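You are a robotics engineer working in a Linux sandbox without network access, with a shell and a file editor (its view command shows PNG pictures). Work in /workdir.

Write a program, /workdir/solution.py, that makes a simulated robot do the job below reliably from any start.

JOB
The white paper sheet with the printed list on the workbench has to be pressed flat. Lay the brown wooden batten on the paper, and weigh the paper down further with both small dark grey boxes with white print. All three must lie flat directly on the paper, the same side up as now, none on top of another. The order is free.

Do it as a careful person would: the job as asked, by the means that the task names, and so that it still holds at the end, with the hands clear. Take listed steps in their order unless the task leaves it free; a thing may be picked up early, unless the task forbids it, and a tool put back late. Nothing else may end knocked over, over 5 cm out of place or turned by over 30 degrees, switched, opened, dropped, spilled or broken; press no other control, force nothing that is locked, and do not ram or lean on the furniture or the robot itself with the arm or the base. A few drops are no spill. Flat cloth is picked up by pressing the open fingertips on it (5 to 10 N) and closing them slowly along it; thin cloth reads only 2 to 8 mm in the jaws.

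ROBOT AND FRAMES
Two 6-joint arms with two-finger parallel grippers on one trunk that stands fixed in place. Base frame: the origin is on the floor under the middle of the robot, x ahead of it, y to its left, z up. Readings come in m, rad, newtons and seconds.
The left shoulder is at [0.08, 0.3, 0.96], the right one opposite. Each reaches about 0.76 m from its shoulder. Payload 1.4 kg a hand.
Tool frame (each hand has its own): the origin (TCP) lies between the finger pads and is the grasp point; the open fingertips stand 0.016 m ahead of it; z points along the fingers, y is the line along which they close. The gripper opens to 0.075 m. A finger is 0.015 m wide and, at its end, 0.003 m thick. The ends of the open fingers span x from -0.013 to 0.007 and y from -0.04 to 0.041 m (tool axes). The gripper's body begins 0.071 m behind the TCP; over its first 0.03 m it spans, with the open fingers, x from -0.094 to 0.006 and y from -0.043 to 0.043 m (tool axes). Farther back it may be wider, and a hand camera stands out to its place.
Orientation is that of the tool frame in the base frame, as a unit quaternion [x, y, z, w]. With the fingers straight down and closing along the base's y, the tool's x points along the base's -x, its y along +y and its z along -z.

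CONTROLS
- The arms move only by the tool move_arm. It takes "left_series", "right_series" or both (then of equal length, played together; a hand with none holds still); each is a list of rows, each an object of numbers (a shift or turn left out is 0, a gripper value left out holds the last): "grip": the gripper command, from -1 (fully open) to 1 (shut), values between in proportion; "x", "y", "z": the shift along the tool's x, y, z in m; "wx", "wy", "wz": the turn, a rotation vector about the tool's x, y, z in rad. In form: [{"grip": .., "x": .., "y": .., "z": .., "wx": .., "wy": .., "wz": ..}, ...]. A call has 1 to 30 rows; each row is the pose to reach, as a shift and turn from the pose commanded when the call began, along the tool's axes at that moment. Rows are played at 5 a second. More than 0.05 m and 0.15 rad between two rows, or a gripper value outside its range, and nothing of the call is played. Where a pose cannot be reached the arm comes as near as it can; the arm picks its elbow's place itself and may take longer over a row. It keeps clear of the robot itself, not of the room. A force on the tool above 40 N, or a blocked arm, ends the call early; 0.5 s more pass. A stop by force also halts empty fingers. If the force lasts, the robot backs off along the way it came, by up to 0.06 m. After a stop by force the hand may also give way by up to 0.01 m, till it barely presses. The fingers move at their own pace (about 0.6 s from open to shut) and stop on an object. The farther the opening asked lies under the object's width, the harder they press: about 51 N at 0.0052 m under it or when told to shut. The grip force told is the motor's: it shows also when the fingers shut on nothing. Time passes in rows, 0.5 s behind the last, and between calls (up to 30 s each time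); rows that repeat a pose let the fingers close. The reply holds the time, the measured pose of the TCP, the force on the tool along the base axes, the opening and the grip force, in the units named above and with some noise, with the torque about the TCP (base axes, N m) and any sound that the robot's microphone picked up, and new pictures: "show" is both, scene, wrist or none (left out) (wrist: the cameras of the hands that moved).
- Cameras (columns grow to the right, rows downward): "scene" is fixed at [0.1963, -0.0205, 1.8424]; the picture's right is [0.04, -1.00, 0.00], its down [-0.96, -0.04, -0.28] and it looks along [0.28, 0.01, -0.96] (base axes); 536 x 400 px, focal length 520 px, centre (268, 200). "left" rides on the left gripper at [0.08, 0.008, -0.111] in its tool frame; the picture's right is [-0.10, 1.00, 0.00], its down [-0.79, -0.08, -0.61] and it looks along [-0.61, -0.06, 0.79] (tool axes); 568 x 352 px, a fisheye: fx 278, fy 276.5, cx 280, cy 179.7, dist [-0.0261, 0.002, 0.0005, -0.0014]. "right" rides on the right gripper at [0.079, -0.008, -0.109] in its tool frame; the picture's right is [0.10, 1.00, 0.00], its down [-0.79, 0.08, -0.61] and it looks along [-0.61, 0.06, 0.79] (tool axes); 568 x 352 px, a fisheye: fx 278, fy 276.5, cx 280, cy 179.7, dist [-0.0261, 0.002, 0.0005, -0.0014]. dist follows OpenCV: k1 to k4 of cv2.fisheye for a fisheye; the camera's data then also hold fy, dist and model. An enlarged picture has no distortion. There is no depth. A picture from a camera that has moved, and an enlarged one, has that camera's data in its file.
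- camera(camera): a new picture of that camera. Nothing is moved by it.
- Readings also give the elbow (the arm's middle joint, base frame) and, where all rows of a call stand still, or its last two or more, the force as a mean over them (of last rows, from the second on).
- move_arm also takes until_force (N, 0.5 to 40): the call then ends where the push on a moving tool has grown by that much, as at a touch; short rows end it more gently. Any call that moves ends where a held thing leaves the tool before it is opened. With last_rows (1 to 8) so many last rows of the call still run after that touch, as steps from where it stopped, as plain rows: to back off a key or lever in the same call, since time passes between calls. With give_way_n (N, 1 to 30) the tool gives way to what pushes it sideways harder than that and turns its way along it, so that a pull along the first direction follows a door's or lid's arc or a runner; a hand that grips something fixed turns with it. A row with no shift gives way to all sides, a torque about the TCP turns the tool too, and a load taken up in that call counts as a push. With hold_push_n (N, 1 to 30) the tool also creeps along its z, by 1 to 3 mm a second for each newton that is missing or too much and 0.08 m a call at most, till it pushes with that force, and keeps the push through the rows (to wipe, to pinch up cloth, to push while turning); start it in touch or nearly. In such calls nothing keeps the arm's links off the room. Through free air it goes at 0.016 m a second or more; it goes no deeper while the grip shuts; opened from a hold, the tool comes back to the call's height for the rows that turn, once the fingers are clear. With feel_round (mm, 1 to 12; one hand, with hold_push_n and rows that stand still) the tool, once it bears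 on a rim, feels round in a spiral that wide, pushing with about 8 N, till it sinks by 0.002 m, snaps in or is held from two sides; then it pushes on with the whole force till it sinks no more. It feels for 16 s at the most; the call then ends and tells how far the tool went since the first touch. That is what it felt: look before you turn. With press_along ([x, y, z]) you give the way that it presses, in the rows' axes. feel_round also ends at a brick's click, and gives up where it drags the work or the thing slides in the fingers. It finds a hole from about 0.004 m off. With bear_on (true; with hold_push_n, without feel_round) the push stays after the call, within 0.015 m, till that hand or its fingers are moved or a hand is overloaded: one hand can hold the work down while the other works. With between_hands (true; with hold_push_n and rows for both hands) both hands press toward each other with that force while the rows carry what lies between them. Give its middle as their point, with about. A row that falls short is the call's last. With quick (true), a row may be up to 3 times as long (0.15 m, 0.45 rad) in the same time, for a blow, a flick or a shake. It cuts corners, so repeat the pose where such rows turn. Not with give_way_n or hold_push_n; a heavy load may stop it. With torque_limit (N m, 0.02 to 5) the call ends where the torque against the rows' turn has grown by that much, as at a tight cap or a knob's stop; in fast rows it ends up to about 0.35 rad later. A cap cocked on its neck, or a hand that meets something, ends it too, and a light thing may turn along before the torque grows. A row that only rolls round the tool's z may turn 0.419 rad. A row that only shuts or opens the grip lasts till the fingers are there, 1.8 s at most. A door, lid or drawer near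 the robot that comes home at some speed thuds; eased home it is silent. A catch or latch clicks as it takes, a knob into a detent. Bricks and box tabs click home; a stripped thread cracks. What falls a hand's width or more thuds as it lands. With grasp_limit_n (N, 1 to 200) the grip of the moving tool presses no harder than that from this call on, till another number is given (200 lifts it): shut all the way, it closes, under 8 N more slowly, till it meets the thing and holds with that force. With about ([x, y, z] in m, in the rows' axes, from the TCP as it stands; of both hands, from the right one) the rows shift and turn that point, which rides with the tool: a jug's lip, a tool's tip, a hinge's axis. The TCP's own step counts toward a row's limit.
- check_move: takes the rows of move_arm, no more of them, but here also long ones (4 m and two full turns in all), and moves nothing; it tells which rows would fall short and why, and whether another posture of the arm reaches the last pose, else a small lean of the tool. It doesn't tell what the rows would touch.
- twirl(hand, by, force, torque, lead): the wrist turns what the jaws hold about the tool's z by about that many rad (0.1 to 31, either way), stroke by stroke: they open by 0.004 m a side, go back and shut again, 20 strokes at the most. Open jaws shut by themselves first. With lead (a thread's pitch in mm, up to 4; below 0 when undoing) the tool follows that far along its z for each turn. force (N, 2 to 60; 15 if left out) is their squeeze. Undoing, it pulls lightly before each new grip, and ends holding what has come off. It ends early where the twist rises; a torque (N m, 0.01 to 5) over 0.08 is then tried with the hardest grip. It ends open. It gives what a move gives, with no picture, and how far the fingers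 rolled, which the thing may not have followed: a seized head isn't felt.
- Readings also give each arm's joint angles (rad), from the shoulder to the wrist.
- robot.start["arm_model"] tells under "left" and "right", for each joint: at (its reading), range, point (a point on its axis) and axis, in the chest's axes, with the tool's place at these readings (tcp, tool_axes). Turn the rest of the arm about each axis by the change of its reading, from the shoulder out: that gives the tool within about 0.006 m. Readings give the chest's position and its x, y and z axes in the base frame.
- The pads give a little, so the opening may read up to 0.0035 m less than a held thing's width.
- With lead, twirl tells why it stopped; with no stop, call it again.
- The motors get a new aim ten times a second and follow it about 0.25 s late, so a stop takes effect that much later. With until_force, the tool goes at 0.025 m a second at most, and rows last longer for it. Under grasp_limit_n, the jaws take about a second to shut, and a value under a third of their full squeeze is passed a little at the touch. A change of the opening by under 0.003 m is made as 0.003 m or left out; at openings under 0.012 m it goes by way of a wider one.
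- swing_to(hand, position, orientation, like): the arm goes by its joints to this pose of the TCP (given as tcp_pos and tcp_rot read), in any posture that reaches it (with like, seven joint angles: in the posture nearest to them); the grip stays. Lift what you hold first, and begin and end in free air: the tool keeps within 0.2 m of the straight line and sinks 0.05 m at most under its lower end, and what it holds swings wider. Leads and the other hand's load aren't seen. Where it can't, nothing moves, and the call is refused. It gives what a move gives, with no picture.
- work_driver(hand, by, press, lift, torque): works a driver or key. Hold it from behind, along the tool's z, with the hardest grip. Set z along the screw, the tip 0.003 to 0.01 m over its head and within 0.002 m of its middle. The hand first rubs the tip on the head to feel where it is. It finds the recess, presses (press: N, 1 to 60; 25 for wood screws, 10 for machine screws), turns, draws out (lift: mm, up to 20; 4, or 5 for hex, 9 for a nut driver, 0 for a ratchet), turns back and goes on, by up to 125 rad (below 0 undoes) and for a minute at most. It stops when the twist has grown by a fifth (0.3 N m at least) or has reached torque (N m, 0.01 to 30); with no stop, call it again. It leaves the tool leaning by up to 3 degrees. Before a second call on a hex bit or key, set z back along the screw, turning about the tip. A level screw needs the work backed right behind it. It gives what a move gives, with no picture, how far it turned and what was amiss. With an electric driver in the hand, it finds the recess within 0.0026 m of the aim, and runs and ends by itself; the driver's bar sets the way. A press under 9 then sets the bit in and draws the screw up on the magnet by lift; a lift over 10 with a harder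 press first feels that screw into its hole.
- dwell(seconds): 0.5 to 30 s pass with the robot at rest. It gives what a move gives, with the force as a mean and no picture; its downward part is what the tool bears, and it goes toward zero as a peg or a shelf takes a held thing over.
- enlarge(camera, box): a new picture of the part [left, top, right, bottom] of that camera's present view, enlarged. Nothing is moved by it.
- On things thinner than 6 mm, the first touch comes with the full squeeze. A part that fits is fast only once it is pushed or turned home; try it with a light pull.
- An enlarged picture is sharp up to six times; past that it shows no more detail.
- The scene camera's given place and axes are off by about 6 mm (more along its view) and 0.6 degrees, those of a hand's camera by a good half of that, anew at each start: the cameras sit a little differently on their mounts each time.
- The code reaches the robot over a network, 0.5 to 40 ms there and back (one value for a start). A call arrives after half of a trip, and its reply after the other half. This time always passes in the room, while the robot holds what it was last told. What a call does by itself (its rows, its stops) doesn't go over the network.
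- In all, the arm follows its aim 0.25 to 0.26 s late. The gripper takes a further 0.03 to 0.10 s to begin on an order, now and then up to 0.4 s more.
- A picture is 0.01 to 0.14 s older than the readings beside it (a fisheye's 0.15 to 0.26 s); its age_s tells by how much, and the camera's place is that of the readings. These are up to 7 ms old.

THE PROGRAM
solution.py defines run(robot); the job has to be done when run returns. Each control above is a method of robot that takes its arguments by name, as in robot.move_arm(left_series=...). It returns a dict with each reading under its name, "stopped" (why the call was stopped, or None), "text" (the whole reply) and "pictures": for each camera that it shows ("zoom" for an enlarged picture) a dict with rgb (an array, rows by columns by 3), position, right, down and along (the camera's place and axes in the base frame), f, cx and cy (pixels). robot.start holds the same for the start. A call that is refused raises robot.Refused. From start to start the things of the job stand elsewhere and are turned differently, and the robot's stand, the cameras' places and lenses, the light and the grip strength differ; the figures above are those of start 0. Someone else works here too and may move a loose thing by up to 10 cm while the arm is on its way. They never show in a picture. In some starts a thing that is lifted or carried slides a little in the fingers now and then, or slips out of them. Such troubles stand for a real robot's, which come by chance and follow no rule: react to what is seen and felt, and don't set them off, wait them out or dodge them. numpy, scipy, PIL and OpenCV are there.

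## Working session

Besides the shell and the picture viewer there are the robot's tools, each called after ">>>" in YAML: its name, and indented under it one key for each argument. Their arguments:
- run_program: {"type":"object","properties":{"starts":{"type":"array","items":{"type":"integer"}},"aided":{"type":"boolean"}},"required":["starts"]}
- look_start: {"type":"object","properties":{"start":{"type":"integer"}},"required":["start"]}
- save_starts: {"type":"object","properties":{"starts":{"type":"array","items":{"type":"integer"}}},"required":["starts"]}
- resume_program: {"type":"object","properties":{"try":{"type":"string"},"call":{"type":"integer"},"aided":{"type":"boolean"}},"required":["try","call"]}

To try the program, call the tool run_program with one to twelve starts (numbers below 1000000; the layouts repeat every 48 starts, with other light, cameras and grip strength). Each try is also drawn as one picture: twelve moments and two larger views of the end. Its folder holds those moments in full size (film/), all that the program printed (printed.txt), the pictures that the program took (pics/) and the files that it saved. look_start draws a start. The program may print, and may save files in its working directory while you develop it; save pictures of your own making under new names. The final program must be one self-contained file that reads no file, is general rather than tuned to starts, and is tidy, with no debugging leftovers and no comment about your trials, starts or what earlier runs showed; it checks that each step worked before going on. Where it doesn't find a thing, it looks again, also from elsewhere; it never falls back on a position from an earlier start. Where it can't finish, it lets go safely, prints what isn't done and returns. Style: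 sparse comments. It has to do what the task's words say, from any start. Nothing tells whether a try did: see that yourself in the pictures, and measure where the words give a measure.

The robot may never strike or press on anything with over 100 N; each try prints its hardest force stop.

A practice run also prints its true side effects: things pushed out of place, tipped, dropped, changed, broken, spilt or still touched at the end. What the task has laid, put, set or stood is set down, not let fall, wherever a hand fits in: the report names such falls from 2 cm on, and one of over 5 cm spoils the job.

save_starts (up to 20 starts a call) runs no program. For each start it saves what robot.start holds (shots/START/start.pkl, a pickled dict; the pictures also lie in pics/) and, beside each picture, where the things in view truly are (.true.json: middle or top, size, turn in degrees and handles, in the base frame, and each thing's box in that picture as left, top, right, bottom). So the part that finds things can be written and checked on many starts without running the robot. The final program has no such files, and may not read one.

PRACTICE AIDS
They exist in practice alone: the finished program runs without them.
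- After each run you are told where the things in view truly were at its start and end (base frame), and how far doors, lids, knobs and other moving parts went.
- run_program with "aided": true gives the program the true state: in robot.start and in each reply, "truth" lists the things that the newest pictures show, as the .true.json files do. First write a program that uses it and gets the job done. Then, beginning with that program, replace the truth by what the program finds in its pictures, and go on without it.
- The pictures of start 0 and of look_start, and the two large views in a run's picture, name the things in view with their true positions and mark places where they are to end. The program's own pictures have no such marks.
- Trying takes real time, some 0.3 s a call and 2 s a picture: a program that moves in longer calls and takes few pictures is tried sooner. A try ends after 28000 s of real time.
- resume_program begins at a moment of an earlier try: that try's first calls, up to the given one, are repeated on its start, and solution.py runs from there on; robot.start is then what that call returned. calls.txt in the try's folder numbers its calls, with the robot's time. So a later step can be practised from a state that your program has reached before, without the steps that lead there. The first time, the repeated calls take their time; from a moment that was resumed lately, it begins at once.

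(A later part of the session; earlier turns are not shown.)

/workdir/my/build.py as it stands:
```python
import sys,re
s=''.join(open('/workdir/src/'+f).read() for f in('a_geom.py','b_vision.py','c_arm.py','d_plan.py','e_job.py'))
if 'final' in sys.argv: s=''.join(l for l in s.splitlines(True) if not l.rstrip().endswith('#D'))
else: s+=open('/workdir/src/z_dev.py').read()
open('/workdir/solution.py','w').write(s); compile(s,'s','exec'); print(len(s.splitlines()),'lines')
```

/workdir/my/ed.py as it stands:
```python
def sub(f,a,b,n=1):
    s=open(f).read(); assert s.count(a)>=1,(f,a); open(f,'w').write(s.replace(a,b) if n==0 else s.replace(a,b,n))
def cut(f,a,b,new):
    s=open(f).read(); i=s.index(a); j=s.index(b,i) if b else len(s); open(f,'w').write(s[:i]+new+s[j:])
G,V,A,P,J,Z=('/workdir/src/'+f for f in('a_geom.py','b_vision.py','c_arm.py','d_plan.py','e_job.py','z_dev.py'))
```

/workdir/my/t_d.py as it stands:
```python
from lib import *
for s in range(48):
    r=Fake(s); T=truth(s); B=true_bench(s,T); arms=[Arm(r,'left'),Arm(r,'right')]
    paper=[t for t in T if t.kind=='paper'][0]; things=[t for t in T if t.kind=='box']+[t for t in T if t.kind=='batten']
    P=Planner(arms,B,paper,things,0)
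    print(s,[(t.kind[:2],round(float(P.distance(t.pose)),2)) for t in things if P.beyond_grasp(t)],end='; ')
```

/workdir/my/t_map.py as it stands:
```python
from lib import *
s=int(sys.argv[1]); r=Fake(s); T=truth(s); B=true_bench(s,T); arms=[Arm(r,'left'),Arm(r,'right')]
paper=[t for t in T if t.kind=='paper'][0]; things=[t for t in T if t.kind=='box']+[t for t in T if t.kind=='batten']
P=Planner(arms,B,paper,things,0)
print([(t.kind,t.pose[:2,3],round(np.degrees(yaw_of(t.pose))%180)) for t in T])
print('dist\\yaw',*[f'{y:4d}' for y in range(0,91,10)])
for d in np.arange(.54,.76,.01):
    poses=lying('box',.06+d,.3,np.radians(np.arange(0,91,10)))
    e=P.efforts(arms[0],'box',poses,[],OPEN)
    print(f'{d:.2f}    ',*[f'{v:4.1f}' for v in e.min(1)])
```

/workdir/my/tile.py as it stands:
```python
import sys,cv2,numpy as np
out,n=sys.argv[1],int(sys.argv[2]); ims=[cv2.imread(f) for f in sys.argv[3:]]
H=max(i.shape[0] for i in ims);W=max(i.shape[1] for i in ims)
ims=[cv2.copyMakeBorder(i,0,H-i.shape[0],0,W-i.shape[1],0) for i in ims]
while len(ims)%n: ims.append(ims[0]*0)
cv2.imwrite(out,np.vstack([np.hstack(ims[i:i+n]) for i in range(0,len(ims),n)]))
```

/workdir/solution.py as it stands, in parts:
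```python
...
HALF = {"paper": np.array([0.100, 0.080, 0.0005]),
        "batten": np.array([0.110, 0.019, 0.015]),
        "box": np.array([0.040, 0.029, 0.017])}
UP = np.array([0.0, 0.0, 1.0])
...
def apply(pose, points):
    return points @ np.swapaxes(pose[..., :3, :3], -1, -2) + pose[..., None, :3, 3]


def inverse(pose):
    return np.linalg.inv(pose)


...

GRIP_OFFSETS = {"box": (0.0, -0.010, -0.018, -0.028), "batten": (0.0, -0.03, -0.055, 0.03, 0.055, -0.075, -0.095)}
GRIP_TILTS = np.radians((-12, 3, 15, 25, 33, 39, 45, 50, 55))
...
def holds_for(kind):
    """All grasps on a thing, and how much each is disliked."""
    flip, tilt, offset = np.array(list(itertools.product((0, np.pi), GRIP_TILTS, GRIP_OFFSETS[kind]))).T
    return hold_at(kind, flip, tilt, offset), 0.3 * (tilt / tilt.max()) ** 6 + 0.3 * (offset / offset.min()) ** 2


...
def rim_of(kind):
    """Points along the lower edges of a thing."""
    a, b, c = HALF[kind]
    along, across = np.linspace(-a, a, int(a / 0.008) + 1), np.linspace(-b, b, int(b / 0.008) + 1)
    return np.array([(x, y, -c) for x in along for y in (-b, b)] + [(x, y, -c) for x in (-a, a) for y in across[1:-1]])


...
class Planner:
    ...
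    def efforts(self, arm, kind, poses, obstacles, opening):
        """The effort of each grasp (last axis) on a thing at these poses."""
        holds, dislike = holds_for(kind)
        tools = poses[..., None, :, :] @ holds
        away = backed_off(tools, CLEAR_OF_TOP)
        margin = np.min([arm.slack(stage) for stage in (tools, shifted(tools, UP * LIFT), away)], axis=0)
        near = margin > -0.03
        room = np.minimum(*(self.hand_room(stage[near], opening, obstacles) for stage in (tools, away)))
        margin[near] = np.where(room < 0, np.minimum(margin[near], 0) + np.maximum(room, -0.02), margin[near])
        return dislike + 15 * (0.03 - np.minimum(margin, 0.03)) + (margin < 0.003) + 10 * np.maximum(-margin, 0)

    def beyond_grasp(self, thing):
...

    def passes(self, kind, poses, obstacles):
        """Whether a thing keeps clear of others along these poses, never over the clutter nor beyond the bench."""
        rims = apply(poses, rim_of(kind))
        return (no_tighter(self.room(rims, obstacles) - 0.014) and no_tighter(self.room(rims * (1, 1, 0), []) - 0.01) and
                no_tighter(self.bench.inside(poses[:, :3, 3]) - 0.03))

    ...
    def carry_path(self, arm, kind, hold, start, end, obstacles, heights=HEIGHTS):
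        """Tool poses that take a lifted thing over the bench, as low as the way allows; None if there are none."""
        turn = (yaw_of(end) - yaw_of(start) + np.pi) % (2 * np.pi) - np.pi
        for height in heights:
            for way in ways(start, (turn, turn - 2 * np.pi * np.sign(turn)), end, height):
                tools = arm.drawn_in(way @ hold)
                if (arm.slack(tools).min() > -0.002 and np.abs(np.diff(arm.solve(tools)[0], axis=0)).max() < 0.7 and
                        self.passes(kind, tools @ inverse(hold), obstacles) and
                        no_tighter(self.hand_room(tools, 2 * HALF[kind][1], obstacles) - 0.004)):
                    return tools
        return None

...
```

>>> run_program:
  starts: [36,45,12,39,44,46,47]
  aided: true

```text
start 36: the program ran to its end; ended at 445 s after 174 calls; force stops 0; side effects: none; picture: runs/021_start36/film.png
truly, at the start (base frame, m): rough batten middle [0.719, -0.177, 0.895], turned 49.0 degrees; punch list middle [0.598, 0.03, 0.881], its own corners [[0.493, 0.103, 0.88], [0.504, -0.057, 0.88], [0.703, -0.043, 0.88], [0.692, 0.117, 0.88]], 100% lying open; one-inch brad box middle [0.556, -0.2, 0.897], turned -108.0 degrees; one-inch brad box middle [0.796, 0.155, 0.897], turned 58.0 degrees; moisture meter button middle [0.727, -0.59, 0.909], slid to -0.0 (shut 0.0, open 0.003); moisture meter middle [0.747, -0.59, 0.893], turned -90.0 degrees
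truly, at the end (base frame, m): rough batten middle [0.602, -0.021, 0.895], turned 4.0 degrees; punch list middle [0.598, 0.03, 0.88], its own corners [[0.493, 0.103, 0.88], [0.504, -0.057, 0.88], [0.703, -0.043, 0.88], [0.692, 0.117, 0.88]], 100% lying open; one-inch brad box middle [0.552, 0.056, 0.897], turned -161.0 degrees; one-inch brad box middle [0.648, 0.072, 0.897], turned 4.0 degrees
truly, parts that move: moisture meter button slides from 0 (shut) to 3 (open) mm: -0 at the start, -0 to -0 on the way, -0 at the end; radio volume knob turns from 0 (shut) to 240 (open) degrees: 0 at the start, 0 to 0 on the way, 0 at the end; radio aerial turns from 0 (shut) to 90 (open) degrees: -0 at the start, -0 to -0 on the way, -0 at the end; radio tuning knob turns from 0 (shut) to 240 (open) degrees: 60 at the start, 60 to 60 on the way, 60 at the end
The batten and both boxes lie on the paper.

start 45: the program ran to its end; ended at 1054 s after 402 calls; force stops 0; side effects: none; picture: runs/021_start45/film.png
truly, at the start (base frame, m): rough batten middle [0.719, 0.045, 0.895], turned -179.0 degrees; punch list middle [0.598, 0.23, 0.881], its own corners [[0.493, 0.303, 0.88], [0.504, 0.143, 0.88], [0.703, 0.157, 0.88], [0.692, 0.317, 0.88]], 100% lying open; one-inch brad box middle [0.613, -0.129, 0.897], turned 133.0 degrees; one-inch brad box middle [0.774, 0.247, 0.897], turned -83.0 degrees; screwdriver middle [0.56, -0.68, 0.892], turned -90.0 degrees; laser measure button middle [0.706, -0.52, 0.911], slid to -0.0 (shut 0.0, open 0.003); moisture meter button middle [0.767, -0.39, 0.909], slid to -0.0 (shut 0.0, open 0.003); laser measure middle [0.72, -0.52, 0.894], turned -90.0 degrees; moisture meter middle [0.787, -0.39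, 0.893], turned -90.0 degrees
truly, at the end (base frame, m): rough batten middle [0.597, 0.28, 0.895], turned -176.0 degrees; punch list middle [0.599, 0.23, 0.88], its own corners [[0.493, 0.303, 0.88], [0.505, 0.143, 0.88], [0.704, 0.157, 0.88], [0.693, 0.317, 0.88]], 100% lying open; one-inch brad box middle [0.549, 0.187, 0.897], turned -176.0 degrees; one-inch brad box middle [0.764, 0.35, 0.897], turned -32.0 degrees; screwdriver middle [0.56, -0.68, 0.892], turned -90.0 degrees
truly, parts that move: laser measure button slides from 0 (shut) to 3 (open) mm: -0 at the start, -0 to -0 on the way, -0 at the end; moisture meter button slides from 0 (shut) to 3 (open) mm: -0 at the start, -0 to -0 on the way, -0 at the end; radio volume knob turns from 0 (shut) to 240 (open) degrees: 0 at the start, 0 to 0 on the way, 0 at the end; radio tuning knob turns from 0 (shut) to 240 (open) degrees: 60 at the start, 60 to 60 on the way, 60 at the end; radio aerial turns from 0 (shut) to 90 (open) degrees: -0 at the start, -0 to -0 on the way, -0 at the end
Not done: a box does not lie on the paper.

start 12: the program ran to its end; ended at 606 s after 240 calls; force stops 0; side effects: none; picture: runs/021_start12/film.png
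truly, at the start (base frame, m): rough batten middle [0.581, -0.146, 0.895], turned -160.0 degrees; punch list middle [0.598, 0.13, 0.881], its own corners [[0.493, 0.203, 0.88], [0.504, 0.043, 0.88], [0.703, 0.057, 0.88], [0.692, 0.217, 0.88]], 100% lying open; one-inch brad box middle [0.695, -0.262, 0.897], turned 4.0 degrees; one-inch brad box middle [0.82, 0.194, 0.897], turned 124.0 degrees; moisture meter button middle [0.692, -0.551, 0.909], slid to -0.0 (shut 0.0, open 0.003); moisture meter middle [0.712, -0.551, 0.893], turned -90.0 degrees; laser measure button middle [0.706, -0.62, 0.911], slid to -0.0 (shut 0.0, open 0.003)
truly, at the end (base frame, m): rough batten middle [0.604, 0.078, 0.895], turned -176.0 degrees; punch list middle [0.598, 0.13, 0.88], its own corners [[0.493, 0.203, 0.88], [0.504, 0.043, 0.88], [0.704, 0.057, 0.88], [0.692, 0.217, 0.88]], 100% lying open; one-inch brad box middle [0.535, 0.156, 0.897], turned -87.0 degrees; one-inch brad box middle [0.645, 0.173, 0.897], turned -176.0 degrees
truly, parts that move: moisture meter button slides from 0 (shut) to 3 (open) mm: -0 at the start, -0 to -0 on the way, -0 at the end; laser measure button slides from 0 (shut) to 3 (open) mm: -0 at the start, -0 to -0 on the way, -0 at the end; radio volume knob turns from 0 (shut) to 240 (open) degrees: 0 at the start, 0 to 0 on the way, 0 at the end; radio tuning knob turns from 0 (shut) to 240 (open) degrees: 60 at the start, 60 to 60 on the way, 60 at the end; radio aerial turns from 0 (shut) to 90 (open) degrees: -0 at the start, -0 to -0 on the way, -0 at the end
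Trying anew: the batten is not where it was
The batten and both boxes lie on the paper.

start 39: the program ran to its end; ended at 1089 s after 384 calls; force stops 0; side effects: brad box tipped; brad box on the floor; picture: runs/021_start39/film.png
truly, at the start (base frame, m): rough batten middle [0.567, -0.032, 0.895], turned 174.0 degrees; punch list middle [0.598, 0.13, 0.881], its own corners [[0.493, 0.203, 0.88], [0.504, 0.043, 0.88], [0.703, 0.057, 0.88], [0.692, 0.217, 0.88]], 100% lying open; one-inch brad box middle [0.691, -0.224, 0.897], turned 177.0 degrees; one-inch brad box middle [0.781, -0.002, 0.897], turned 160.0 degrees; moisture meter button middle [0.692, -0.521, 0.909], slid to -0.0 (shut 0.0, open 0.003); moisture meter middle [0.712, -0.521, 0.893], turned -90.0 degrees; laser measure button middle [0.706, -0.62, 0.911], slid to -0.0 (shut 0.0, open 0.003)
truly, at the end (base frame, m): rough batten middle [0.603, 0.18, 0.895], turned -176.0 degrees; punch list middle [0.597, 0.13, 0.88], its own corners [[0.493, 0.204, 0.88], [0.502, 0.045, 0.88], [0.701, 0.055, 0.88], [0.693, 0.215, 0.88]], 100% lying open; one-inch brad box middle [0.553, 0.097, 0.897], turned -162.0 degrees; moisture meter button middle [0.692, -0.521, 0.909], slid to -0.0 (shut 0.0, open 0.003); moisture meter middle [0.712, -0.521, 0.893], turned -90.0 degrees
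truly, parts that move: moisture meter button slides from 0 (shut) to 3 (open) mm: -0 at the start, -0 to -0 on the way, -0 at the end; laser measure button slides from 0 (shut) to 3 (open) mm: -0 at the start, -0 to -0 on the way, -0 at the end; radio volume knob turns from 0 (shut) to 240 (open) degrees: 0 at the start, 0 to 0 on the way, 0 at the end; radio tuning knob turns from 0 (shut) to 240 (open) degrees: 60 at the start, 60 to 60 on the way, 60 at the end; radio aerial turns from 0 (shut) to 90 (open) degrees: -0 at the start, -0 to -0 on the way, -0 at the end
Trying anew: the batten is not where it was
Trying anew: stopped in row 7 (left hand): the held thing left the tool; the commanded pose is now the measured one
Trying anew: stopped in row 12 (left hand): the held thing left the tool; the commanded pose is now the measured one
Trying anew: the box is not where it was
Not done: a box was not found.

start 44: the program ran to its end; ended at 268 s after 107 calls; force stops 0; side effects: none; picture: runs/021_start44/film.png
truly, at the start (base frame, m): rough batten middle [0.633, -0.101, 0.895], turned 76.0 degrees; punch list middle [0.402, -0.051, 0.881], its own corners [[0.276, -0.074, 0.88], [0.396, -0.179, 0.88], [0.528, -0.028, 0.88], [0.407, 0.077, 0.88]], 100% lying open; one-inch brad box middle [0.716, -0.209, 0.897], turned 13.0 degrees; one-inch brad box middle [0.59, 0.127, 0.897], turned -72.0 degrees; battery charger middle [0.7, 0.191, 0.904], turned -45.0 degrees; battery charger cord middle [0.803, 0.217, 1.001]
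truly, at the end (base frame, m): rough batten middle [0.365, -0.018, 0.895], turned 49.0 degrees; punch list middle [0.403, -0.05, 0.88], its own corners [[0.277, -0.073, 0.88], [0.398, -0.178, 0.88], [0.529, -0.027, 0.88], [0.408, 0.078, 0.88]], 100% lying open; one-inch brad box middle [0.401, -0.112, 0.897], turned 49.0 degrees; one-inch brad box middle [0.462, -0.024, 0.897], turned -41.0 degrees; battery charger middle [0.7, 0.191, 0.904], turned -45.0 degrees
truly, parts that move: radio volume knob turns from 0 (shut) to 240 (open) degrees: 0 at the start, 0 to 0 on the way, 0 at the end; radio tuning knob turns from 0 (shut) to 240 (open) degrees: 60 at the start, 60 to 60 on the way, 60 at the end; moisture meter button slides from 0 (shut) to 3 (open) mm: -0 at the start, -0 to -0 on the way, -0 at the end; radio aerial turns from 0 (shut) to 90 (open) degrees: -0 at the start, -0 to -0 on the way, -0 at the end; laser measure button slides from 0 (shut) to 3 (open) mm: -0 at the start, -0 to -0 on the way, -0 at the end; outlet reset button slides from 0 (shut) to 3 (open) mm: -0 at the start, -0 to -0 on the way, -0 at the end; outlet test button slides from 0 (shut) to 3 (open) mm: -0 at the start, -0 to -0 on the way, -0 at the end
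The batten and both boxes lie on the paper.

start 46: the program ran to its end; ended at 467 s after 185 calls; force stops 0; side effects: none; picture: runs/021_start46/film.png
truly, at the start (base frame, m): rough batten middle [0.564, -0.061, 0.895], turned -101.0 degrees; punch list middle [0.472, 0.091, 0.881], its own corners [[0.346, 0.067, 0.88], [0.467, -0.037, 0.88], [0.598, 0.114, 0.88], [0.478, 0.218, 0.88]], 100% lying open; one-inch brad box middle [0.706, -0.129, 0.897], turned 38.0 degrees; one-inch brad box middle [0.636, 0.214, 0.897], turned 48.0 degrees
truly, at the end (base frame, m): rough batten middle [0.435, 0.124, 0.895], turned 49.0 degrees; punch list middle [0.472, 0.091, 0.88], its own corners [[0.346, 0.068, 0.88], [0.467, -0.037, 0.88], [0.598, 0.113, 0.88], [0.478, 0.218, 0.88]], 100% lying open; one-inch brad box middle [0.527, 0.098, 0.897], turned 49.0 degrees; one-inch brad box middle [0.452, 0.029, 0.897], turned -42.0 degrees
truly, parts that move: radio volume knob turns from 0 (shut) to 240 (open) degrees: 0 at the start, 0 to 0 on the way, 0 at the end; radio tuning knob turns from 0 (shut) to 240 (open) degrees: 60 at the start, 60 to 60 on the way, 60 at the end; outlet reset button slides from 0 (shut) to 3 (open) mm: -0 at the start, -0 to -0 on the way, -0 at the end; outlet test button slides from 0 (shut) to 3 (open) mm: -0 at the start, -0 to -0 on the way, -0 at the end; moisture meter button slides from 0 (shut) to 3 (open) mm: -0 at the start, -0 to -0 on the way, -0 at the end; laser measure button slides from 0 (shut) to 3 (open) mm: -0 at the start, -0 to -0 on the way, -0 at the end; radio aerial turns from 0 (shut) to 90 (open) degrees: -0 at the start, -0 to -0 on the way, -0 at the end
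Trying anew: the box is not where it was
The batten and both boxes lie on the paper.

start 47: the program ran to its end; ended at 217 s after 93 calls; force stops 0; side effects: none; picture: runs/021_start47/film.png
truly, at the start (base frame, m): rough batten middle [0.661, -0.117, 0.895], turned 23.0 degrees; punch list middle [0.402, -0.051, 0.881], its own corners [[0.276, -0.074, 0.88], [0.396, -0.179, 0.88], [0.528, -0.028, 0.88], [0.407, 0.077, 0.88]], 100% lying open; one-inch brad box middle [0.538, -0.292, 0.897], turned 146.0 degrees; one-inch brad box middle [0.542, 0.084, 0.897], turned 31.0 degrees; battery charger middle [0.7, 0.191, 0.904], turned -45.0 degrees; battery charger cord middle [0.803, 0.217, 1.001]
truly, at the end (base frame, m): rough batten middle [0.44, -0.081, 0.895], turned 50.0 degrees; punch list middle [0.402, -0.051, 0.88], its own corners [[0.276, -0.074, 0.88], [0.397, -0.179, 0.88], [0.528, -0.028, 0.88], [0.407, 0.077, 0.88]], 100% lying open; one-inch brad box middle [0.339, -0.077, 0.897], turned 139.0 degrees; one-inch brad box middle [0.419, 0.014, 0.897], turned -42.0 degrees; battery charger middle [0.7, 0.191, 0.904], turned -45.0 degrees
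truly, parts that move: radio volume knob turns from 0 (shut) to 240 (open) degrees: 0 at the start, 0 to 0 on the way, 0 at the end; radio tuning knob turns from 0 (shut) to 240 (open) degrees: 60 at the start, 60 to 60 on the way, 60 at the end; outlet reset button slides from 0 (shut) to 3 (open) mm: -0 at the start, -0 to -0 on the way, -0 at the end; outlet test button slides from 0 (shut) to 3 (open) mm: -0 at the start, -0 to -0 on the way, -0 at the end
Trying anew: stopped in row 18 (left hand): the held thing left the tool; the commanded pose is now the measured one
The batten and both boxes lie on the paper.
```

```bash
cd /workdir; cat > my/brief.sh <<'F'
#!/bin/bash
for d in "$@"; do echo "== $d"; grep "PLAN\|RETRY" $d/dbg.txt | sed 's/; the commanded.*//' | cut -c1-${W:-150}; done
F
python3 my/chk.py runs/021_start{36,12,44,46,47}; my/brief.sh runs/021_start{45,39,46,12,36}
```

```text
runs/021_start36 OK  ten in by -11,10 z895; box in by 10,13 z897; box in by 7,13 z897 gaps [23, 42, 11]
runs/021_start12 OK  ten in by -12,9 z895; box in by 9,9 z897; box in by 10,12 z897 gaps [23, 44, 41]
runs/021_start44 OK  ten in by -11,11 z895; box in by 12,12 z897; box in by 13,13 z897 gaps [41, 18, 37]
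runs/021_start46 OK  ten in by -11,11 z895; box in by 18,15 z897; box in by 11,14 z897 gaps [38, 16, 32]
runs/021_start47 OK  ten in by -13,11 z895; box in by 10,10 z897; box in by 10,10 z897 gaps [20, 17, 62]
== runs/021_start45
PLAN 15 RAKE tip -103+68j way 18 len 105 box left tilt 55 slack 21 (780,238,97) -> (733,311,115) got (756,309,107)
PLAN 43 RAKE tip -84+46j way -17 len 45 box left tilt 55 slack 40 (756,309,107) -> (748,333,118) got (750,323,118)
PLAN 71 RAKE tip -36+149j way -115 len 30 box left tilt 55 slack 76 (750,323,118) -> (761,327,128) got (759,328,127)
PLAN 100 CARRY off 95 batten left tilt 50 slack 27 (730,34,1) -> (601,271,4) got (604,272,5)
PLAN 121 PUSH tip -80-18j way -1 len 105 box right tilt 48 slack 37 (622,-140,133) -> (554,-78,147) got (572,-96,143)
PLAN 133 CARRY off 10 box left tilt 50 slack 36 (572,-96,143) -> (559,177,4) got (557,176,5)
PLAN 157 RAKE tip 23+146j way -106 len 30 box left tilt 55 slack 180 (759,328,127) -> (768,334,134) got (766,333,136)
PLAN 189 RAKE tip 37+139j way -118 len 30 box left tilt 55 slack 182 (766,333,136) -> (773,338,143) got (770,337,143)
PLAN 219 RAKE tip -63+47j way -95 len 30 box left tilt 55 slack 46 (770,337,143) -> (773,347,149) got (772,344,149)
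PLAN 247 CARRY off 0 batten left tilt 39 slack 59 (617,270,6) -> (602,270,4) got (603,271,4)
PLAN 272 RELAY off 0 batten left tilt 45 slack 100 (603,271,4) -> (622,277,176) got (624,279,176)
PLAN 292 CARRY off 0 batten left tilt 39 slack 57 (624,279,176) -> (602,270,4) got (605,270,5)
PLAN 316 RELAY off 30 batten left tilt 39 slack 102 (604,270,5) -> (592,273,128) got (590,275,128)
PLAN 336 CARRY off 0 batten left tilt 39 slack 41 (590,275,128) -> (602,270,4) got (602,271,5)
PLAN 360 RELAY off 30 batten left tilt 33 slack 80 (602,271,5) -> (606,274,144) got (607,275,145)
PLAN 380 CARRY off 0 batten left tilt 39 slack 51 (607,275,145) -> (602,270,4) got (603,270,5)
== runs/021_start39
PLAN 15 RAKE tip -21+94j way -37 len 90 box right tilt 55 slack 41 (765,-2,160) -> (721,62,163) got (733,55,162)
RETRY the batten is not where it was
PLAN 47 RAKE tip 46+97j way -68 len 105 box left tilt 55 slack 28 (733,55,162) -> (720,133,3) got (733,55,162)
PLAN 57 RAKE tip 46+98j way -74 len 105 box right tilt 55 slack 87 (733,55,162) -> (718,136,6) got (724,124,5)
PLAN 84 PUSH tip -3-53j way 83 len 105 box left tilt 68 slack 11 (724,124,5) -> (728,213,179) got (740,211,171)
RETRY stopped in row 7 (left hand): the held thing left the tool
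PLAN 98 RAKE tip 15+89j way -52 len 60 box left tilt 55 slack 26 (740,211,171) -> (717,249,7) got (740,211,171)
PLAN 115 PUSH tip -28+46j way -65 len 60 box left tilt 68 slack 15 (740,211,171) -> (734,255,180) got (735,252,177)
PLAN 129 CARRY off 75 batten left tilt 50 slack 40 (612,-30,178) -> (576,181,4) got (579,180,4)
RETRY stopped in row 12 (left hand): the held thing left the tool
PLAN 150 RAKE tip 14+84j way -50 len 30 box left tilt 55 slack 40 (735,252,177) -> (729,263,2) got (735,252,177)
PLAN 165 CARRY off 30 batten left tilt 45 slack 55 (619,150,7) -> (576,181,4) got (579,182,4)
RETRY the box is not where it was
PLAN 185 RAKE tip 10-85j way 43 len 30 box left tilt 55 slack 40 (735,252,177) -> (728,242,172) got (677,-227,177)
PLAN 225 CARRY off 10 box right tilt 50 slack 37 (677,-227,177) -> (537,98,18) got (535,96,18)
== runs/021_start46
PLAN 15 CARRY off 30 batten right tilt 45 slack 31 (564,-64,80) -> (431,122,49) got (430,120,49)
PLAN 38 CARRY off 0 box left tilt 55 slack 14 (635,214,48) -> (452,23,140) got (450,25,139)
RETRY the box is not where it was
PLAN 61 CARRY off 28 box right tilt 55 slack 18 (708,-132,39) -> (532,100,50) got (450,25,139)
PLAN 69 RELAY off 0 batten left tilt 3 slack 39 (430,120,49) -> (431,240,45) got (431,242,46)
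PLAN 91 RAKE tip 59+115j way -171 len 105 box left tilt 55 slack 8 (772,-99,37) -> (711,-167,44) got (718,-159,47)
PLAN 129 PUSH tip -24-54j way 96 len 75 box right tilt 68 slack 35 (718,-159,47) -> (694,-126,16) got (703,-125,16)
PLAN 144 CARRY off 0 batten left tilt 15 slack 101 (434,237,46) -> (431,120,50) got (431,120,49)
PLAN 165 CARRY off 18 box right tilt 55 slack 27 (703,-125,16) -> (532,100,50) got (526,96,49)
== runs/021_start12
PLAN 15 RELAY off 30 batten right tilt 39 slack 81 (586,-158,21) -> (607,-153,161) got (606,-152,162)
RETRY the batten is not where it was
PLAN 36 RAKE tip 108-28j way 88 len 105 box left tilt 55 slack 16 (823,183,125) -> (776,127,157) got (823,183,125)
PLAN 46 RAKE tip 89-39j way 89 len 105 box left tilt 55 slack 2 (823,183,125) -> (778,130,150) got (797,144,154)
PLAN 79 RAKE tip -6+92j way -55 len 105 box left tilt 55 slack 2 (797,144,154) -> (765,223,2) got (776,216,178)
PLAN 108 RAKE tip 23+62j way -105 len 60 box left tilt 55 slack 36 (776,216,178) -> (760,177,164) got (769,189,166)
PLAN 136 PUSH tip -12-51j way 85 len 60 box left tilt 68 slack 22 (769,189,166) -> (752,147,162) got (757,150,163)
PLAN 150 CARRY off 55 batten left tilt 45 slack 46 (613,-72,159) -> (606,68,4) got (608,68,4)
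PLAN 174 CARRY off 28 box left tilt 55 slack 15 (757,150,163) -> (649,161,4) got (649,162,4)
PLAN 194 RELAY off 10 box right tilt 50 slack 13 (700,-273,5) -> (545,-73,154) got (542,-71,154)
PLAN 218 CARRY off 0 box left tilt 45 slack 52 (542,-71,154) -> (539,142,94) got (540,146,94)
== runs/021_start36
PLAN 15 RELAY off 75 batten right tilt 50 slack 23 (707,-171,49) -> (594,-103,179) got (597,-99,179)
PLAN 36 RAKE tip 80+83j way -176 len 105 box left tilt 55 slack 31 (780,156,59) -> (730,82,55) got (743,96,56)
PLAN 66 RAKE tip -130-2j way 74 len 105 box right tilt 55 slack 98 (743,96,56) -> (715,161,13) got (726,149,23)
PLAN 92 PUSH tip -25-48j way 99 len 30 box left tilt 68 slack 20 (726,149,23) -> (723,162,12) got (725,160,11)
PLAN 106 CARRY off 30 batten right tilt 39 slack 59 (598,-101,178) -> (588,-18,4) got (589,-18,4)
PLAN 127 CARRY off 18 box left tilt 55 slack 14 (725,160,11) -> (632,75,4) got (634,74,4)
PLAN 151 CARRY off 0 box right tilt 45 slack 64 (544,-194,72) -> (539,59,19) got (540,58,19)
```

View /workdir/runs/021_start39/film.png

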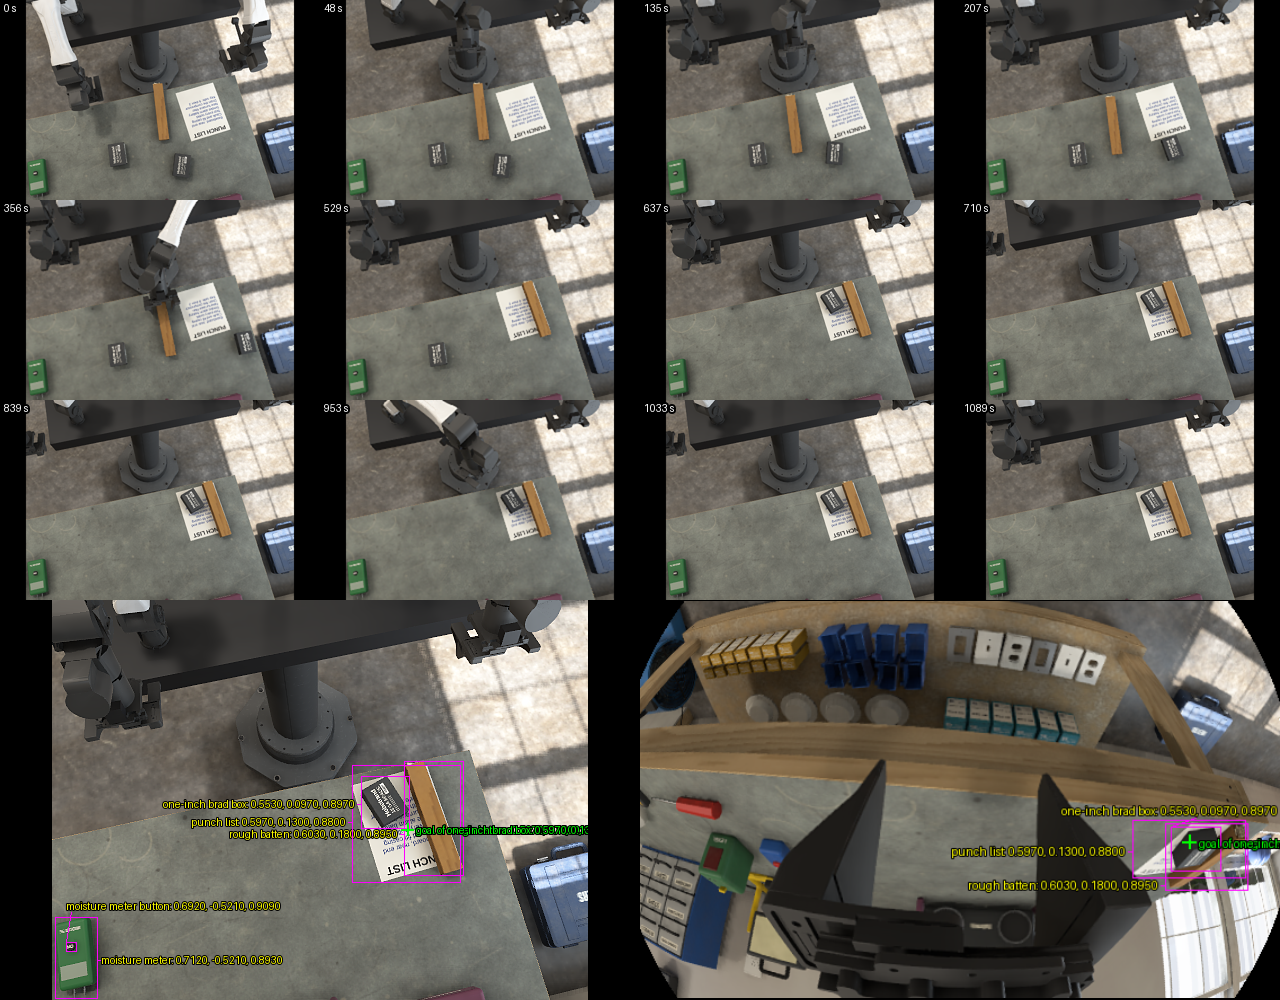

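```bash
cd /workdir; awk '/^plan RAKE tip 10-85j/,/^ survey/' runs/021_start39/dbg.txt | cut -c1-220; grep -n "survey" runs/021_start39/dbg.txt | sed -n 9,12p | cut -c1-200; sed -n '186,200p' runs/021_start39/calls.txt | cut -c1-120
```

```text
plan RAKE tip 10-85j way 43 len 30 box left tilt 55 slack 40 (735,252,177) -> (728,242,172) call 185
     mv 186 479.5 [ 1.31  1.34 -3.49] dq [-0.38  0.71 -0.26  0.22 -0.24  0.15] trim [ 0.05  0.03 -0.41  0.25  0.13 -0.08] F [-0.4, 1.0, 1.8] 0.0747
   look v47 True err [-23.94  -1.8    3.58] [-2.58  0.07 -1.75] change [0.35 0.54 1.02] [ 0.27 -0.09 -0.01] [35. 19. 57. 99.] [41. 40. 69. 99.]
       truth [('ten', [0.596, 0.181, 0.895], -176.0, 0), ('ist', [0.599, 0.13, 0.88], None, None), ('box', [0.691, -0.224, 0.897], 177.0, 0), ('box', [0.753, 0.25, 0.897], 177.0, 0)]
     mv 188 482.9 [-1.69  0.4  -3.9 ] dq [ 0.14  0.47 -0.23  0.85  0.24  0.01] trim [-0.02 -0.21 -0.29 -0.18  0.01 -0.09] F [-3.3, 0.6, -0.2] 0.0747
   look v48 True err [-23.88  -2.61   3.19] [-2.61 -0.1  -1.99] change [-0.48 -1.45 -0.34] [-0.05 -0.02 -0.22] [18. 32. 51. 94.] [27. 43. 63. 96.]
       truth [('ten', [0.596, 0.181, 0.895], -176.0, 0), ('ist', [0.599, 0.13, 0.88], None, None), ('box', [0.691, -0.224, 0.897], 177.0, 0), ('box', [0.753, 0.25, 0.897], 177.0, 0)]
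     mv 190 487.0 [-0.94 -0.85 -1.54] dq [0.21 0.15 0.04 0.08 0.23 0.15] trim [-0.12 -0.28 -0.31 -0.22 -0.11 -0.16] F [-4.1, 0.5, 0.2] 0.0747
  at grasp [ 1.84 -0.78  0.07] z -1.541417137844614
     mv 192 491.4 [-4.66  0.95 -3.12] dq [-0.03 -0.39  0.59  0.7  -0.41  0.  ] trim [-0.1  -0.09 -0.61 -0.57  0.1  -0.16] F [0.0, -0.3, -4.6] 0.0376
   in hand [ 2.02  0.05 -0.12] [0.07 0.56 0.01] [23.26] [38.52] 0
   in hand [-1.5   0.01 -3.5 ] [-0.06 -5.12 -0.02] [18.96] [69.63] 0.016
   look v49 True err [-23.56  -1.44   2.34] [-2.73 -0.05 -1.88] change [-0.    0.45 -1.11] [-0.17  0.24  0.16] [ 20.  41. 102.] [ 26.  45. 117.]
       truth [('ten', [0.591, 0.181, 0.92], -176.0, 1), ('ist', [0.597, 0.13, 0.881], None, None), ('box', [0.691, -0.224, 0.897], 177.0, 0), ('box', [0.753, 0.25, 0.897], 177.0, 0)]
  carry height 48.000000000000014
     mv 195 501.9 [1.49 3.05 1.27] dq [-0.03  0.34 -1.04  0.67  0.88 -0.01] trim [-0.09 -0.23 -0.19 -0.84 -0.25 -0.16] F [-0.7, 0.4, 0.2] 0.0376
   in hand [-0.46 -0.37 -0.44] [-0.41  0.92 -0.3 ] [17.] [29.] 0
   in hand [ 2.19 -0.23 -0.34] [-0.32 -0.2  -0.17] [8.62] [58.95] 0.016
   look v50 True err [-25.38   3.79   4.96] [-2.22 -1.5  -1.44] change [ 0.32  0.39 -0.57] [ 0.17 -0.24  0.35] [ 6. 24. 88.] [54. 33. 88.]
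RETRY the box is not where it was
     mv 199 514.2 [-0.85  0.48 -0.13] dq [-0.11  0.02 -0.53  1.19 -0.33 -0.16] trim [-0.04 -0.24  0.07 -1.44 -0.09 -0.08] F [-0.2, 0.2, 1.5] 0.0376
     mv 200 516.5 [ 8.97 -2.87 14.77] dq [ 0.03 -0.57 -0.77 -1.71  0.32 -0.11] trim [-0.04 -0.24  0.07 -1.44 -0.09 -0.08] F [-0.5, 0.5, 1.2] 0.0376
     mv 201 517.8 [ 8.45 -3.18 11.85] dq [ 0.08 -0.27 -0.54 -2.07  0.32 -0.01] trim [-0.04 -0.24  0.07 -1.44 -0.09 -0.08] F [-3.2, 1.1, 2.1] 0.0376
  down [ 8.45 -3.18  9.85]
     mv 203 522.2 [ 5.28 -3.29  8.55] dq [ 0.2  -0.17 -0.36 -1.6   0.28 -0.12] trim [-0.04 -0.24  0.07 -1.44 -0.09 -0.08] F [3.5, -1.2, 1.1] 0.0517
     mv 204 523.1 [ 3.01 -0.01  6.57] dq [-0.24 -0.51  0.02 -1.07 -0.13  0.04] trim [ 0.08  0.01  0.06 -0.9  -0.02 -0.1 ] F [3.5, -0.3, 0.9] 0.0517
     mv 205 529.0 [ 2.9  -1.15  0.49] dq [ 0.31 -0.29  0.26 -0.95  0.07  0.18] trim [-0.07  0.16 -0.07 -0.43 -0.06 -0.19] F [1.1, -1.3, -1.5] 0.0747
   fit box 0.56 0.68
   fit batten 0.88 0.89
   fit paper 0.05 0.96
 survey v51 [('box', [677.0, -227.0], 177.3), ('batten', [586.0, 181.0], 4.0), ('paper', [579.0, 130.0], 3.4)]
282: survey v36 [('box', [735.0, 252.0], 176.8), ('box', [677.0, -228.0], 176.9), ('batten', [579.0, 180.0], 3.8), ('paper', [580.0, 130.0], 4.2)]
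330: survey v40 [('box', [735.0, 252.0], 176.9), ('box', [677.0, -228.0], 177.0), ('batten', [619.0, 150.0], 7.4), ('paper', [580.0, 130.0], 3.9)]
372: survey v46 [('box', [735.0, 252.0], 176.8), ('box', [677.0, -228.0], 176.9), ('batten', [579.0, 182.0], 4.0), ('paper', [580.0, 130.0], 4.0)]
407: survey v51 [('box', [677.0, -227.0], 177.3), ('batten', [586.0, 181.0], 4.0), ('paper', [579.0, 130.0], 3.4)]
186 479.5 s move_arm
187 480.2 s move_arm
188 482.9 s move_arm
189 483.6 s move_arm
190 487.0 s move_arm
191 489.7 s move_arm
192 491.4 s move_arm
193 492.1 s move_arm
194 499.2 s move_arm
195 501.9 s move_arm
196 502.7 s move_arm
197 504.9 s move_arm
198 511.5 s move_arm
199 514.2 s move_arm
200 516.5 s move_arm
```

```bash
cd /workdir; python3 my/tile.py /tmp/t.png 2 runs/021_start39/v0{46,48,49,50}.jpg
```

```text
(no output)
```

View /tmp/t.png

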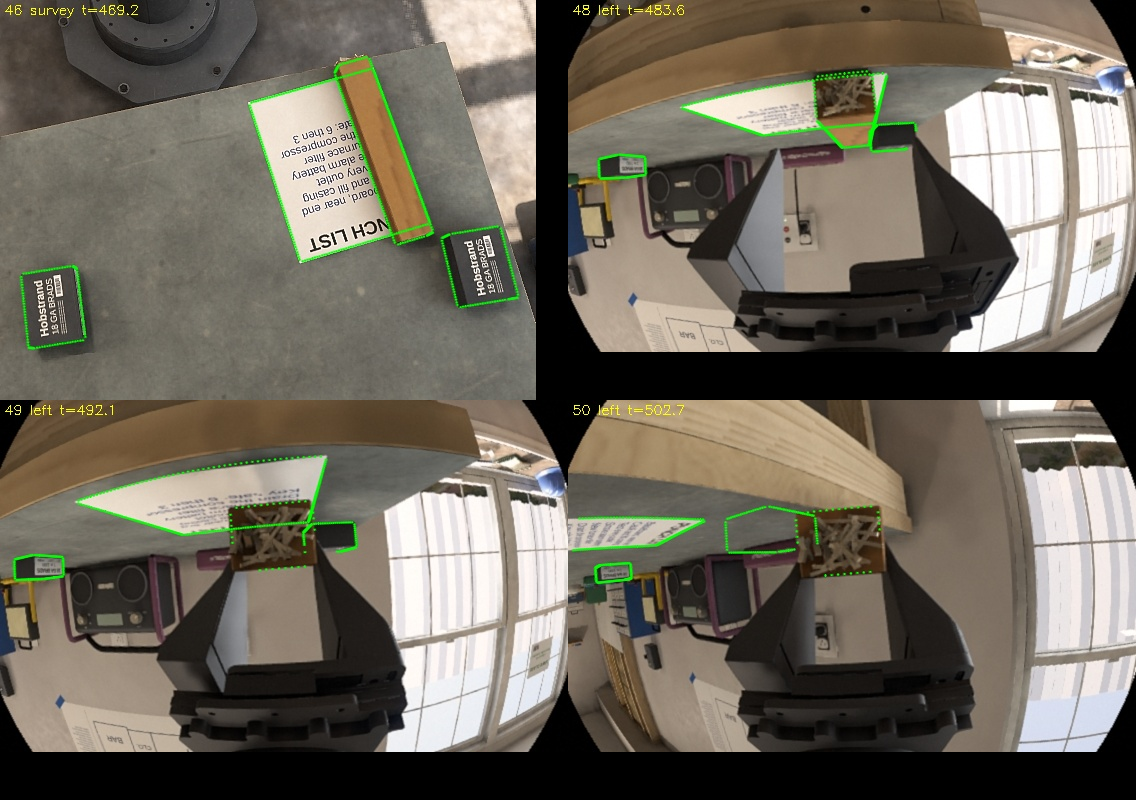

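```bash
cd /workdir/my; cat > /tmp/e.py <<'F'
from ed import *
sub(P,'"box": (0.0, -0.010, -0.018, -0.028)','"box": (0.0, -0.010, -0.018, -0.028, -0.039)')
sub(P,"0.3 * (offset / offset.min()) ** 2","0.3 * (offset / (0.8 * HALF[kind][0] - 0.002)) ** 2")
sub(P,"""        return dislike + 15 * (0.03 - np.minimum(margin, 0.03)) + (margin < 0.003) + 10 * np.maximum(-margin, 0)
""","""        effort = np.interp(dislike + 15 * (0.03 - margin.clip(0, 0.03)), (0, 0.7, 1.4), (0, 0.7, 0.99))
        return effort + (margin < 0.003) + 25 * np.maximum(-margin, 0)
""")
sub(P,'''    def passes(self, kind, poses, obstacles):
        """Whether a thing keeps clear of others along these poses, never over the clutter nor beyond the bench."""
        rims = apply(poses, rim_of(kind))
''','''    def passes(self, kind, poses, obstacles, offset=0.0):
        """Whether a thing keeps clear along these poses, even if it droops; never over the clutter nor beyond the bench."""
        rim = rim_of(kind)
        rims = apply(poses, rim - np.outer(0.25 * np.maximum(np.abs(rim[:, 0] - offset) - 0.11, 0), UP))
''')
sub(P,"self.passes(kind, tools @ inverse(hold), obstacles) and","self.passes(kind, tools @ inverse(hold), obstacles, hold[0, 3]) and")
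F
PYTHONPATH=. python3 /tmp/e.py; python3 t_map.py 36 2>&1 | tail -3; sed -i 's/things,0)/things,0,False)/' t_map.py t_d.py; python3 t_map.py 36 | tail -14; cd ..; python3 my/build.py; cat >> solution.py <<'F'
GRIP_OFFSETS["box"] = (-0.039,)
GRIP_TILTS = np.radians((39, 45, 50, 55))
F
```

```text
  File "/workdir/my/t_map.py", line 4, in <module>
    P=Planner(arms,B,paper,things,0)
TypeError: Planner.__init__() missing 1 required positional argument: 'raking'
0.62      0.2  0.2  0.2  0.3  0.5  0.9  2.6  3.6  4.3  4.7
0.63      0.2  0.2  0.2  0.3  0.6  2.0  2.9  3.8  4.5  4.9
0.64      0.2  0.2  0.3  0.4  0.7  2.2  3.1  4.0  4.8  5.1
0.65      0.3  0.3  0.4  0.6  0.8  2.5  3.3  4.2  5.0  5.4
0.66      0.4  0.4  0.5  0.7  1.9  2.7  3.5  4.5  5.2  5.6
0.67      0.5  0.5  0.6  0.8  2.2  2.9  3.8  4.7  5.5  5.9
0.68      0.6  0.7  0.7  0.9  2.4  3.1  4.0  4.9  5.7  6.1
0.69      0.7  0.7  0.8  2.0  2.6  3.4  4.2  5.1  6.0  6.3
0.70      0.8  0.8  0.9  2.3  2.8  3.6  4.5  5.4  6.2  6.6
0.71      0.9  0.9  2.1  2.5  3.1  3.8  4.7  5.6  6.4  6.8
0.72      2.0  2.1  2.3  2.7  3.3  4.1  4.9  5.8  6.7  7.0
0.73      2.2  2.3  2.5  3.0  3.5  4.3  5.1  6.1  6.9  7.3
0.74      2.4  2.5  2.8  3.2  3.8  4.5  5.4  6.3  7.1  7.5
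0.75      2.7  2.8  3.0  3.4  4.0  4.8  5.6  6.5  7.4  7.8
1438 lines
```

>>> run_program:
  starts: [4,30,31]
  aided: true

```text
start 4: the program ran to its end; ended at 181 s after 81 calls; force stops 0; side effects: none; picture: runs/022_start4/film.png
truly, at the start (base frame, m): rough batten middle [0.549, -0.161, 0.895], turned 30.0 degrees; punch list middle [0.402, -0.051, 0.881], its own corners [[0.276, -0.074, 0.88], [0.396, -0.179, 0.88], [0.528, -0.028, 0.88], [0.407, 0.077, 0.88]], 100% lying open; one-inch brad box middle [0.668, -0.305, 0.897], turned 126.0 degrees; one-inch brad box middle [0.58, 0.042, 0.897], turned 8.0 degrees; battery charger middle [0.7, 0.191, 0.904], turned -45.0 degrees; battery charger cord middle [0.803, 0.217, 1.001]
truly, at the end (base frame, m): rough batten middle [0.362, -0.018, 0.895], turned 49.0 degrees; punch list middle [0.402, -0.051, 0.88], its own corners [[0.276, -0.074, 0.88], [0.397, -0.179, 0.88], [0.528, -0.028, 0.88], [0.407, 0.077, 0.88]], 100% lying open; one-inch brad box middle [0.463, -0.039, 0.897], turned -130.0 degrees; one-inch brad box middle [0.382, -0.116, 0.897], turned -41.0 degrees; battery charger middle [0.7, 0.191, 0.904], turned -45.0 degrees
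truly, parts that move: radio volume knob turns from 0 (shut) to 240 (open) degrees: 0 at the start, 0 to 0 on the way, 0 at the end; radio tuning knob turns from 0 (shut) to 240 (open) degrees: 60 at the start, 60 to 60 on the way, 60 at the end; radio aerial turns from 0 (shut) to 90 (open) degrees: -0 at the start, -0 to -0 on the way, -0 at the end; moisture meter button slides from 0 (shut) to 3 (open) mm: -0 at the start, -0 to -0 on the way, -0 at the end
The batten and both boxes lie on the paper.

start 30: the program ran to its end; ended at 171 s after 79 calls; force stops 0; side effects: none; picture: runs/022_start30/film.png
truly, at the start (base frame, m): rough batten middle [0.586, -0.12, 0.895], turned -141.0 degrees; punch list middle [0.402, -0.051, 0.881], its own corners [[0.276, -0.074, 0.88], [0.396, -0.179, 0.88], [0.528, -0.028, 0.88], [0.407, 0.077, 0.88]], 100% lying open; one-inch brad box middle [0.723, -0.254, 0.897], turned 157.0 degrees; one-inch brad box middle [0.551, 0.097, 0.897], turned 7.0 degrees; battery charger middle [0.7, 0.191, 0.904], turned -45.0 degrees; battery charger cord middle [0.803, 0.217, 1.001]
truly, at the end (base frame, m): rough batten middle [0.362, -0.016, 0.895], turned -131.0 degrees; punch list middle [0.402, -0.051, 0.88], its own corners [[0.276, -0.074, 0.88], [0.397, -0.179, 0.88], [0.528, -0.027, 0.88], [0.407, 0.077, 0.88]], 100% lying open; one-inch brad box middle [0.464, -0.041, 0.897], turned -131.0 degrees; one-inch brad box middle [0.382, -0.115, 0.897], turned -41.0 degrees; battery charger middle [0.7, 0.191, 0.904], turned -45.0 degrees
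truly, parts that move: radio volume knob turns from 0 (shut) to 240 (open) degrees: 0 at the start, 0 to 0 on the way, 0 at the end; radio tuning knob turns from 0 (shut) to 240 (open) degrees: 60 at the start, 60 to 60 on the way, 60 at the end; radio aerial turns from 0 (shut) to 90 (open) degrees: -0 at the start, -0 to -0 on the way, -0 at the end; moisture meter button slides from 0 (shut) to 3 (open) mm: -0 at the start, -0 to -0 on the way, -0 at the end; laser measure button slides from 0 (shut) to 3 (open) mm: -0 at the start, -0 to -0 on the way, -0 at the end
The batten and both boxes lie on the paper.

start 31: the program ran to its end; ended at 165 s after 77 calls; force stops 0; side effects: none; picture: runs/022_start31/film.png
truly, at the start (base frame, m): rough batten middle [0.584, 0.031, 0.895], turned -142.0 degrees; punch list middle [0.472, 0.091, 0.881], its own corners [[0.346, 0.067, 0.88], [0.467, -0.037, 0.88], [0.598, 0.114, 0.88], [0.478, 0.218, 0.88]], 100% lying open; one-inch brad box middle [0.631, -0.163, 0.897], turned -5.0 degrees; one-inch brad box middle [0.586, 0.23, 0.897], turned -165.0 degrees
truly, at the end (base frame, m): rough batten middle [0.432, 0.125, 0.895], turned -131.0 degrees; punch list middle [0.472, 0.091, 0.88], its own corners [[0.346, 0.068, 0.88], [0.467, -0.037, 0.88], [0.598, 0.114, 0.88], [0.478, 0.219, 0.88]], 100% lying open; one-inch brad box middle [0.469, 0.025, 0.897], turned 49.0 degrees; one-inch brad box middle [0.533, 0.121, 0.897], turned 139.0 degrees
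truly, parts that move: radio volume knob turns from 0 (shut) to 240 (open) degrees: 0 at the start, 0 to 0 on the way, 0 at the end; radio tuning knob turns from 0 (shut) to 240 (open) degrees: 60 at the start, 60 to 60 on the way, 60 at the end
The batten and both boxes lie on the paper.
```

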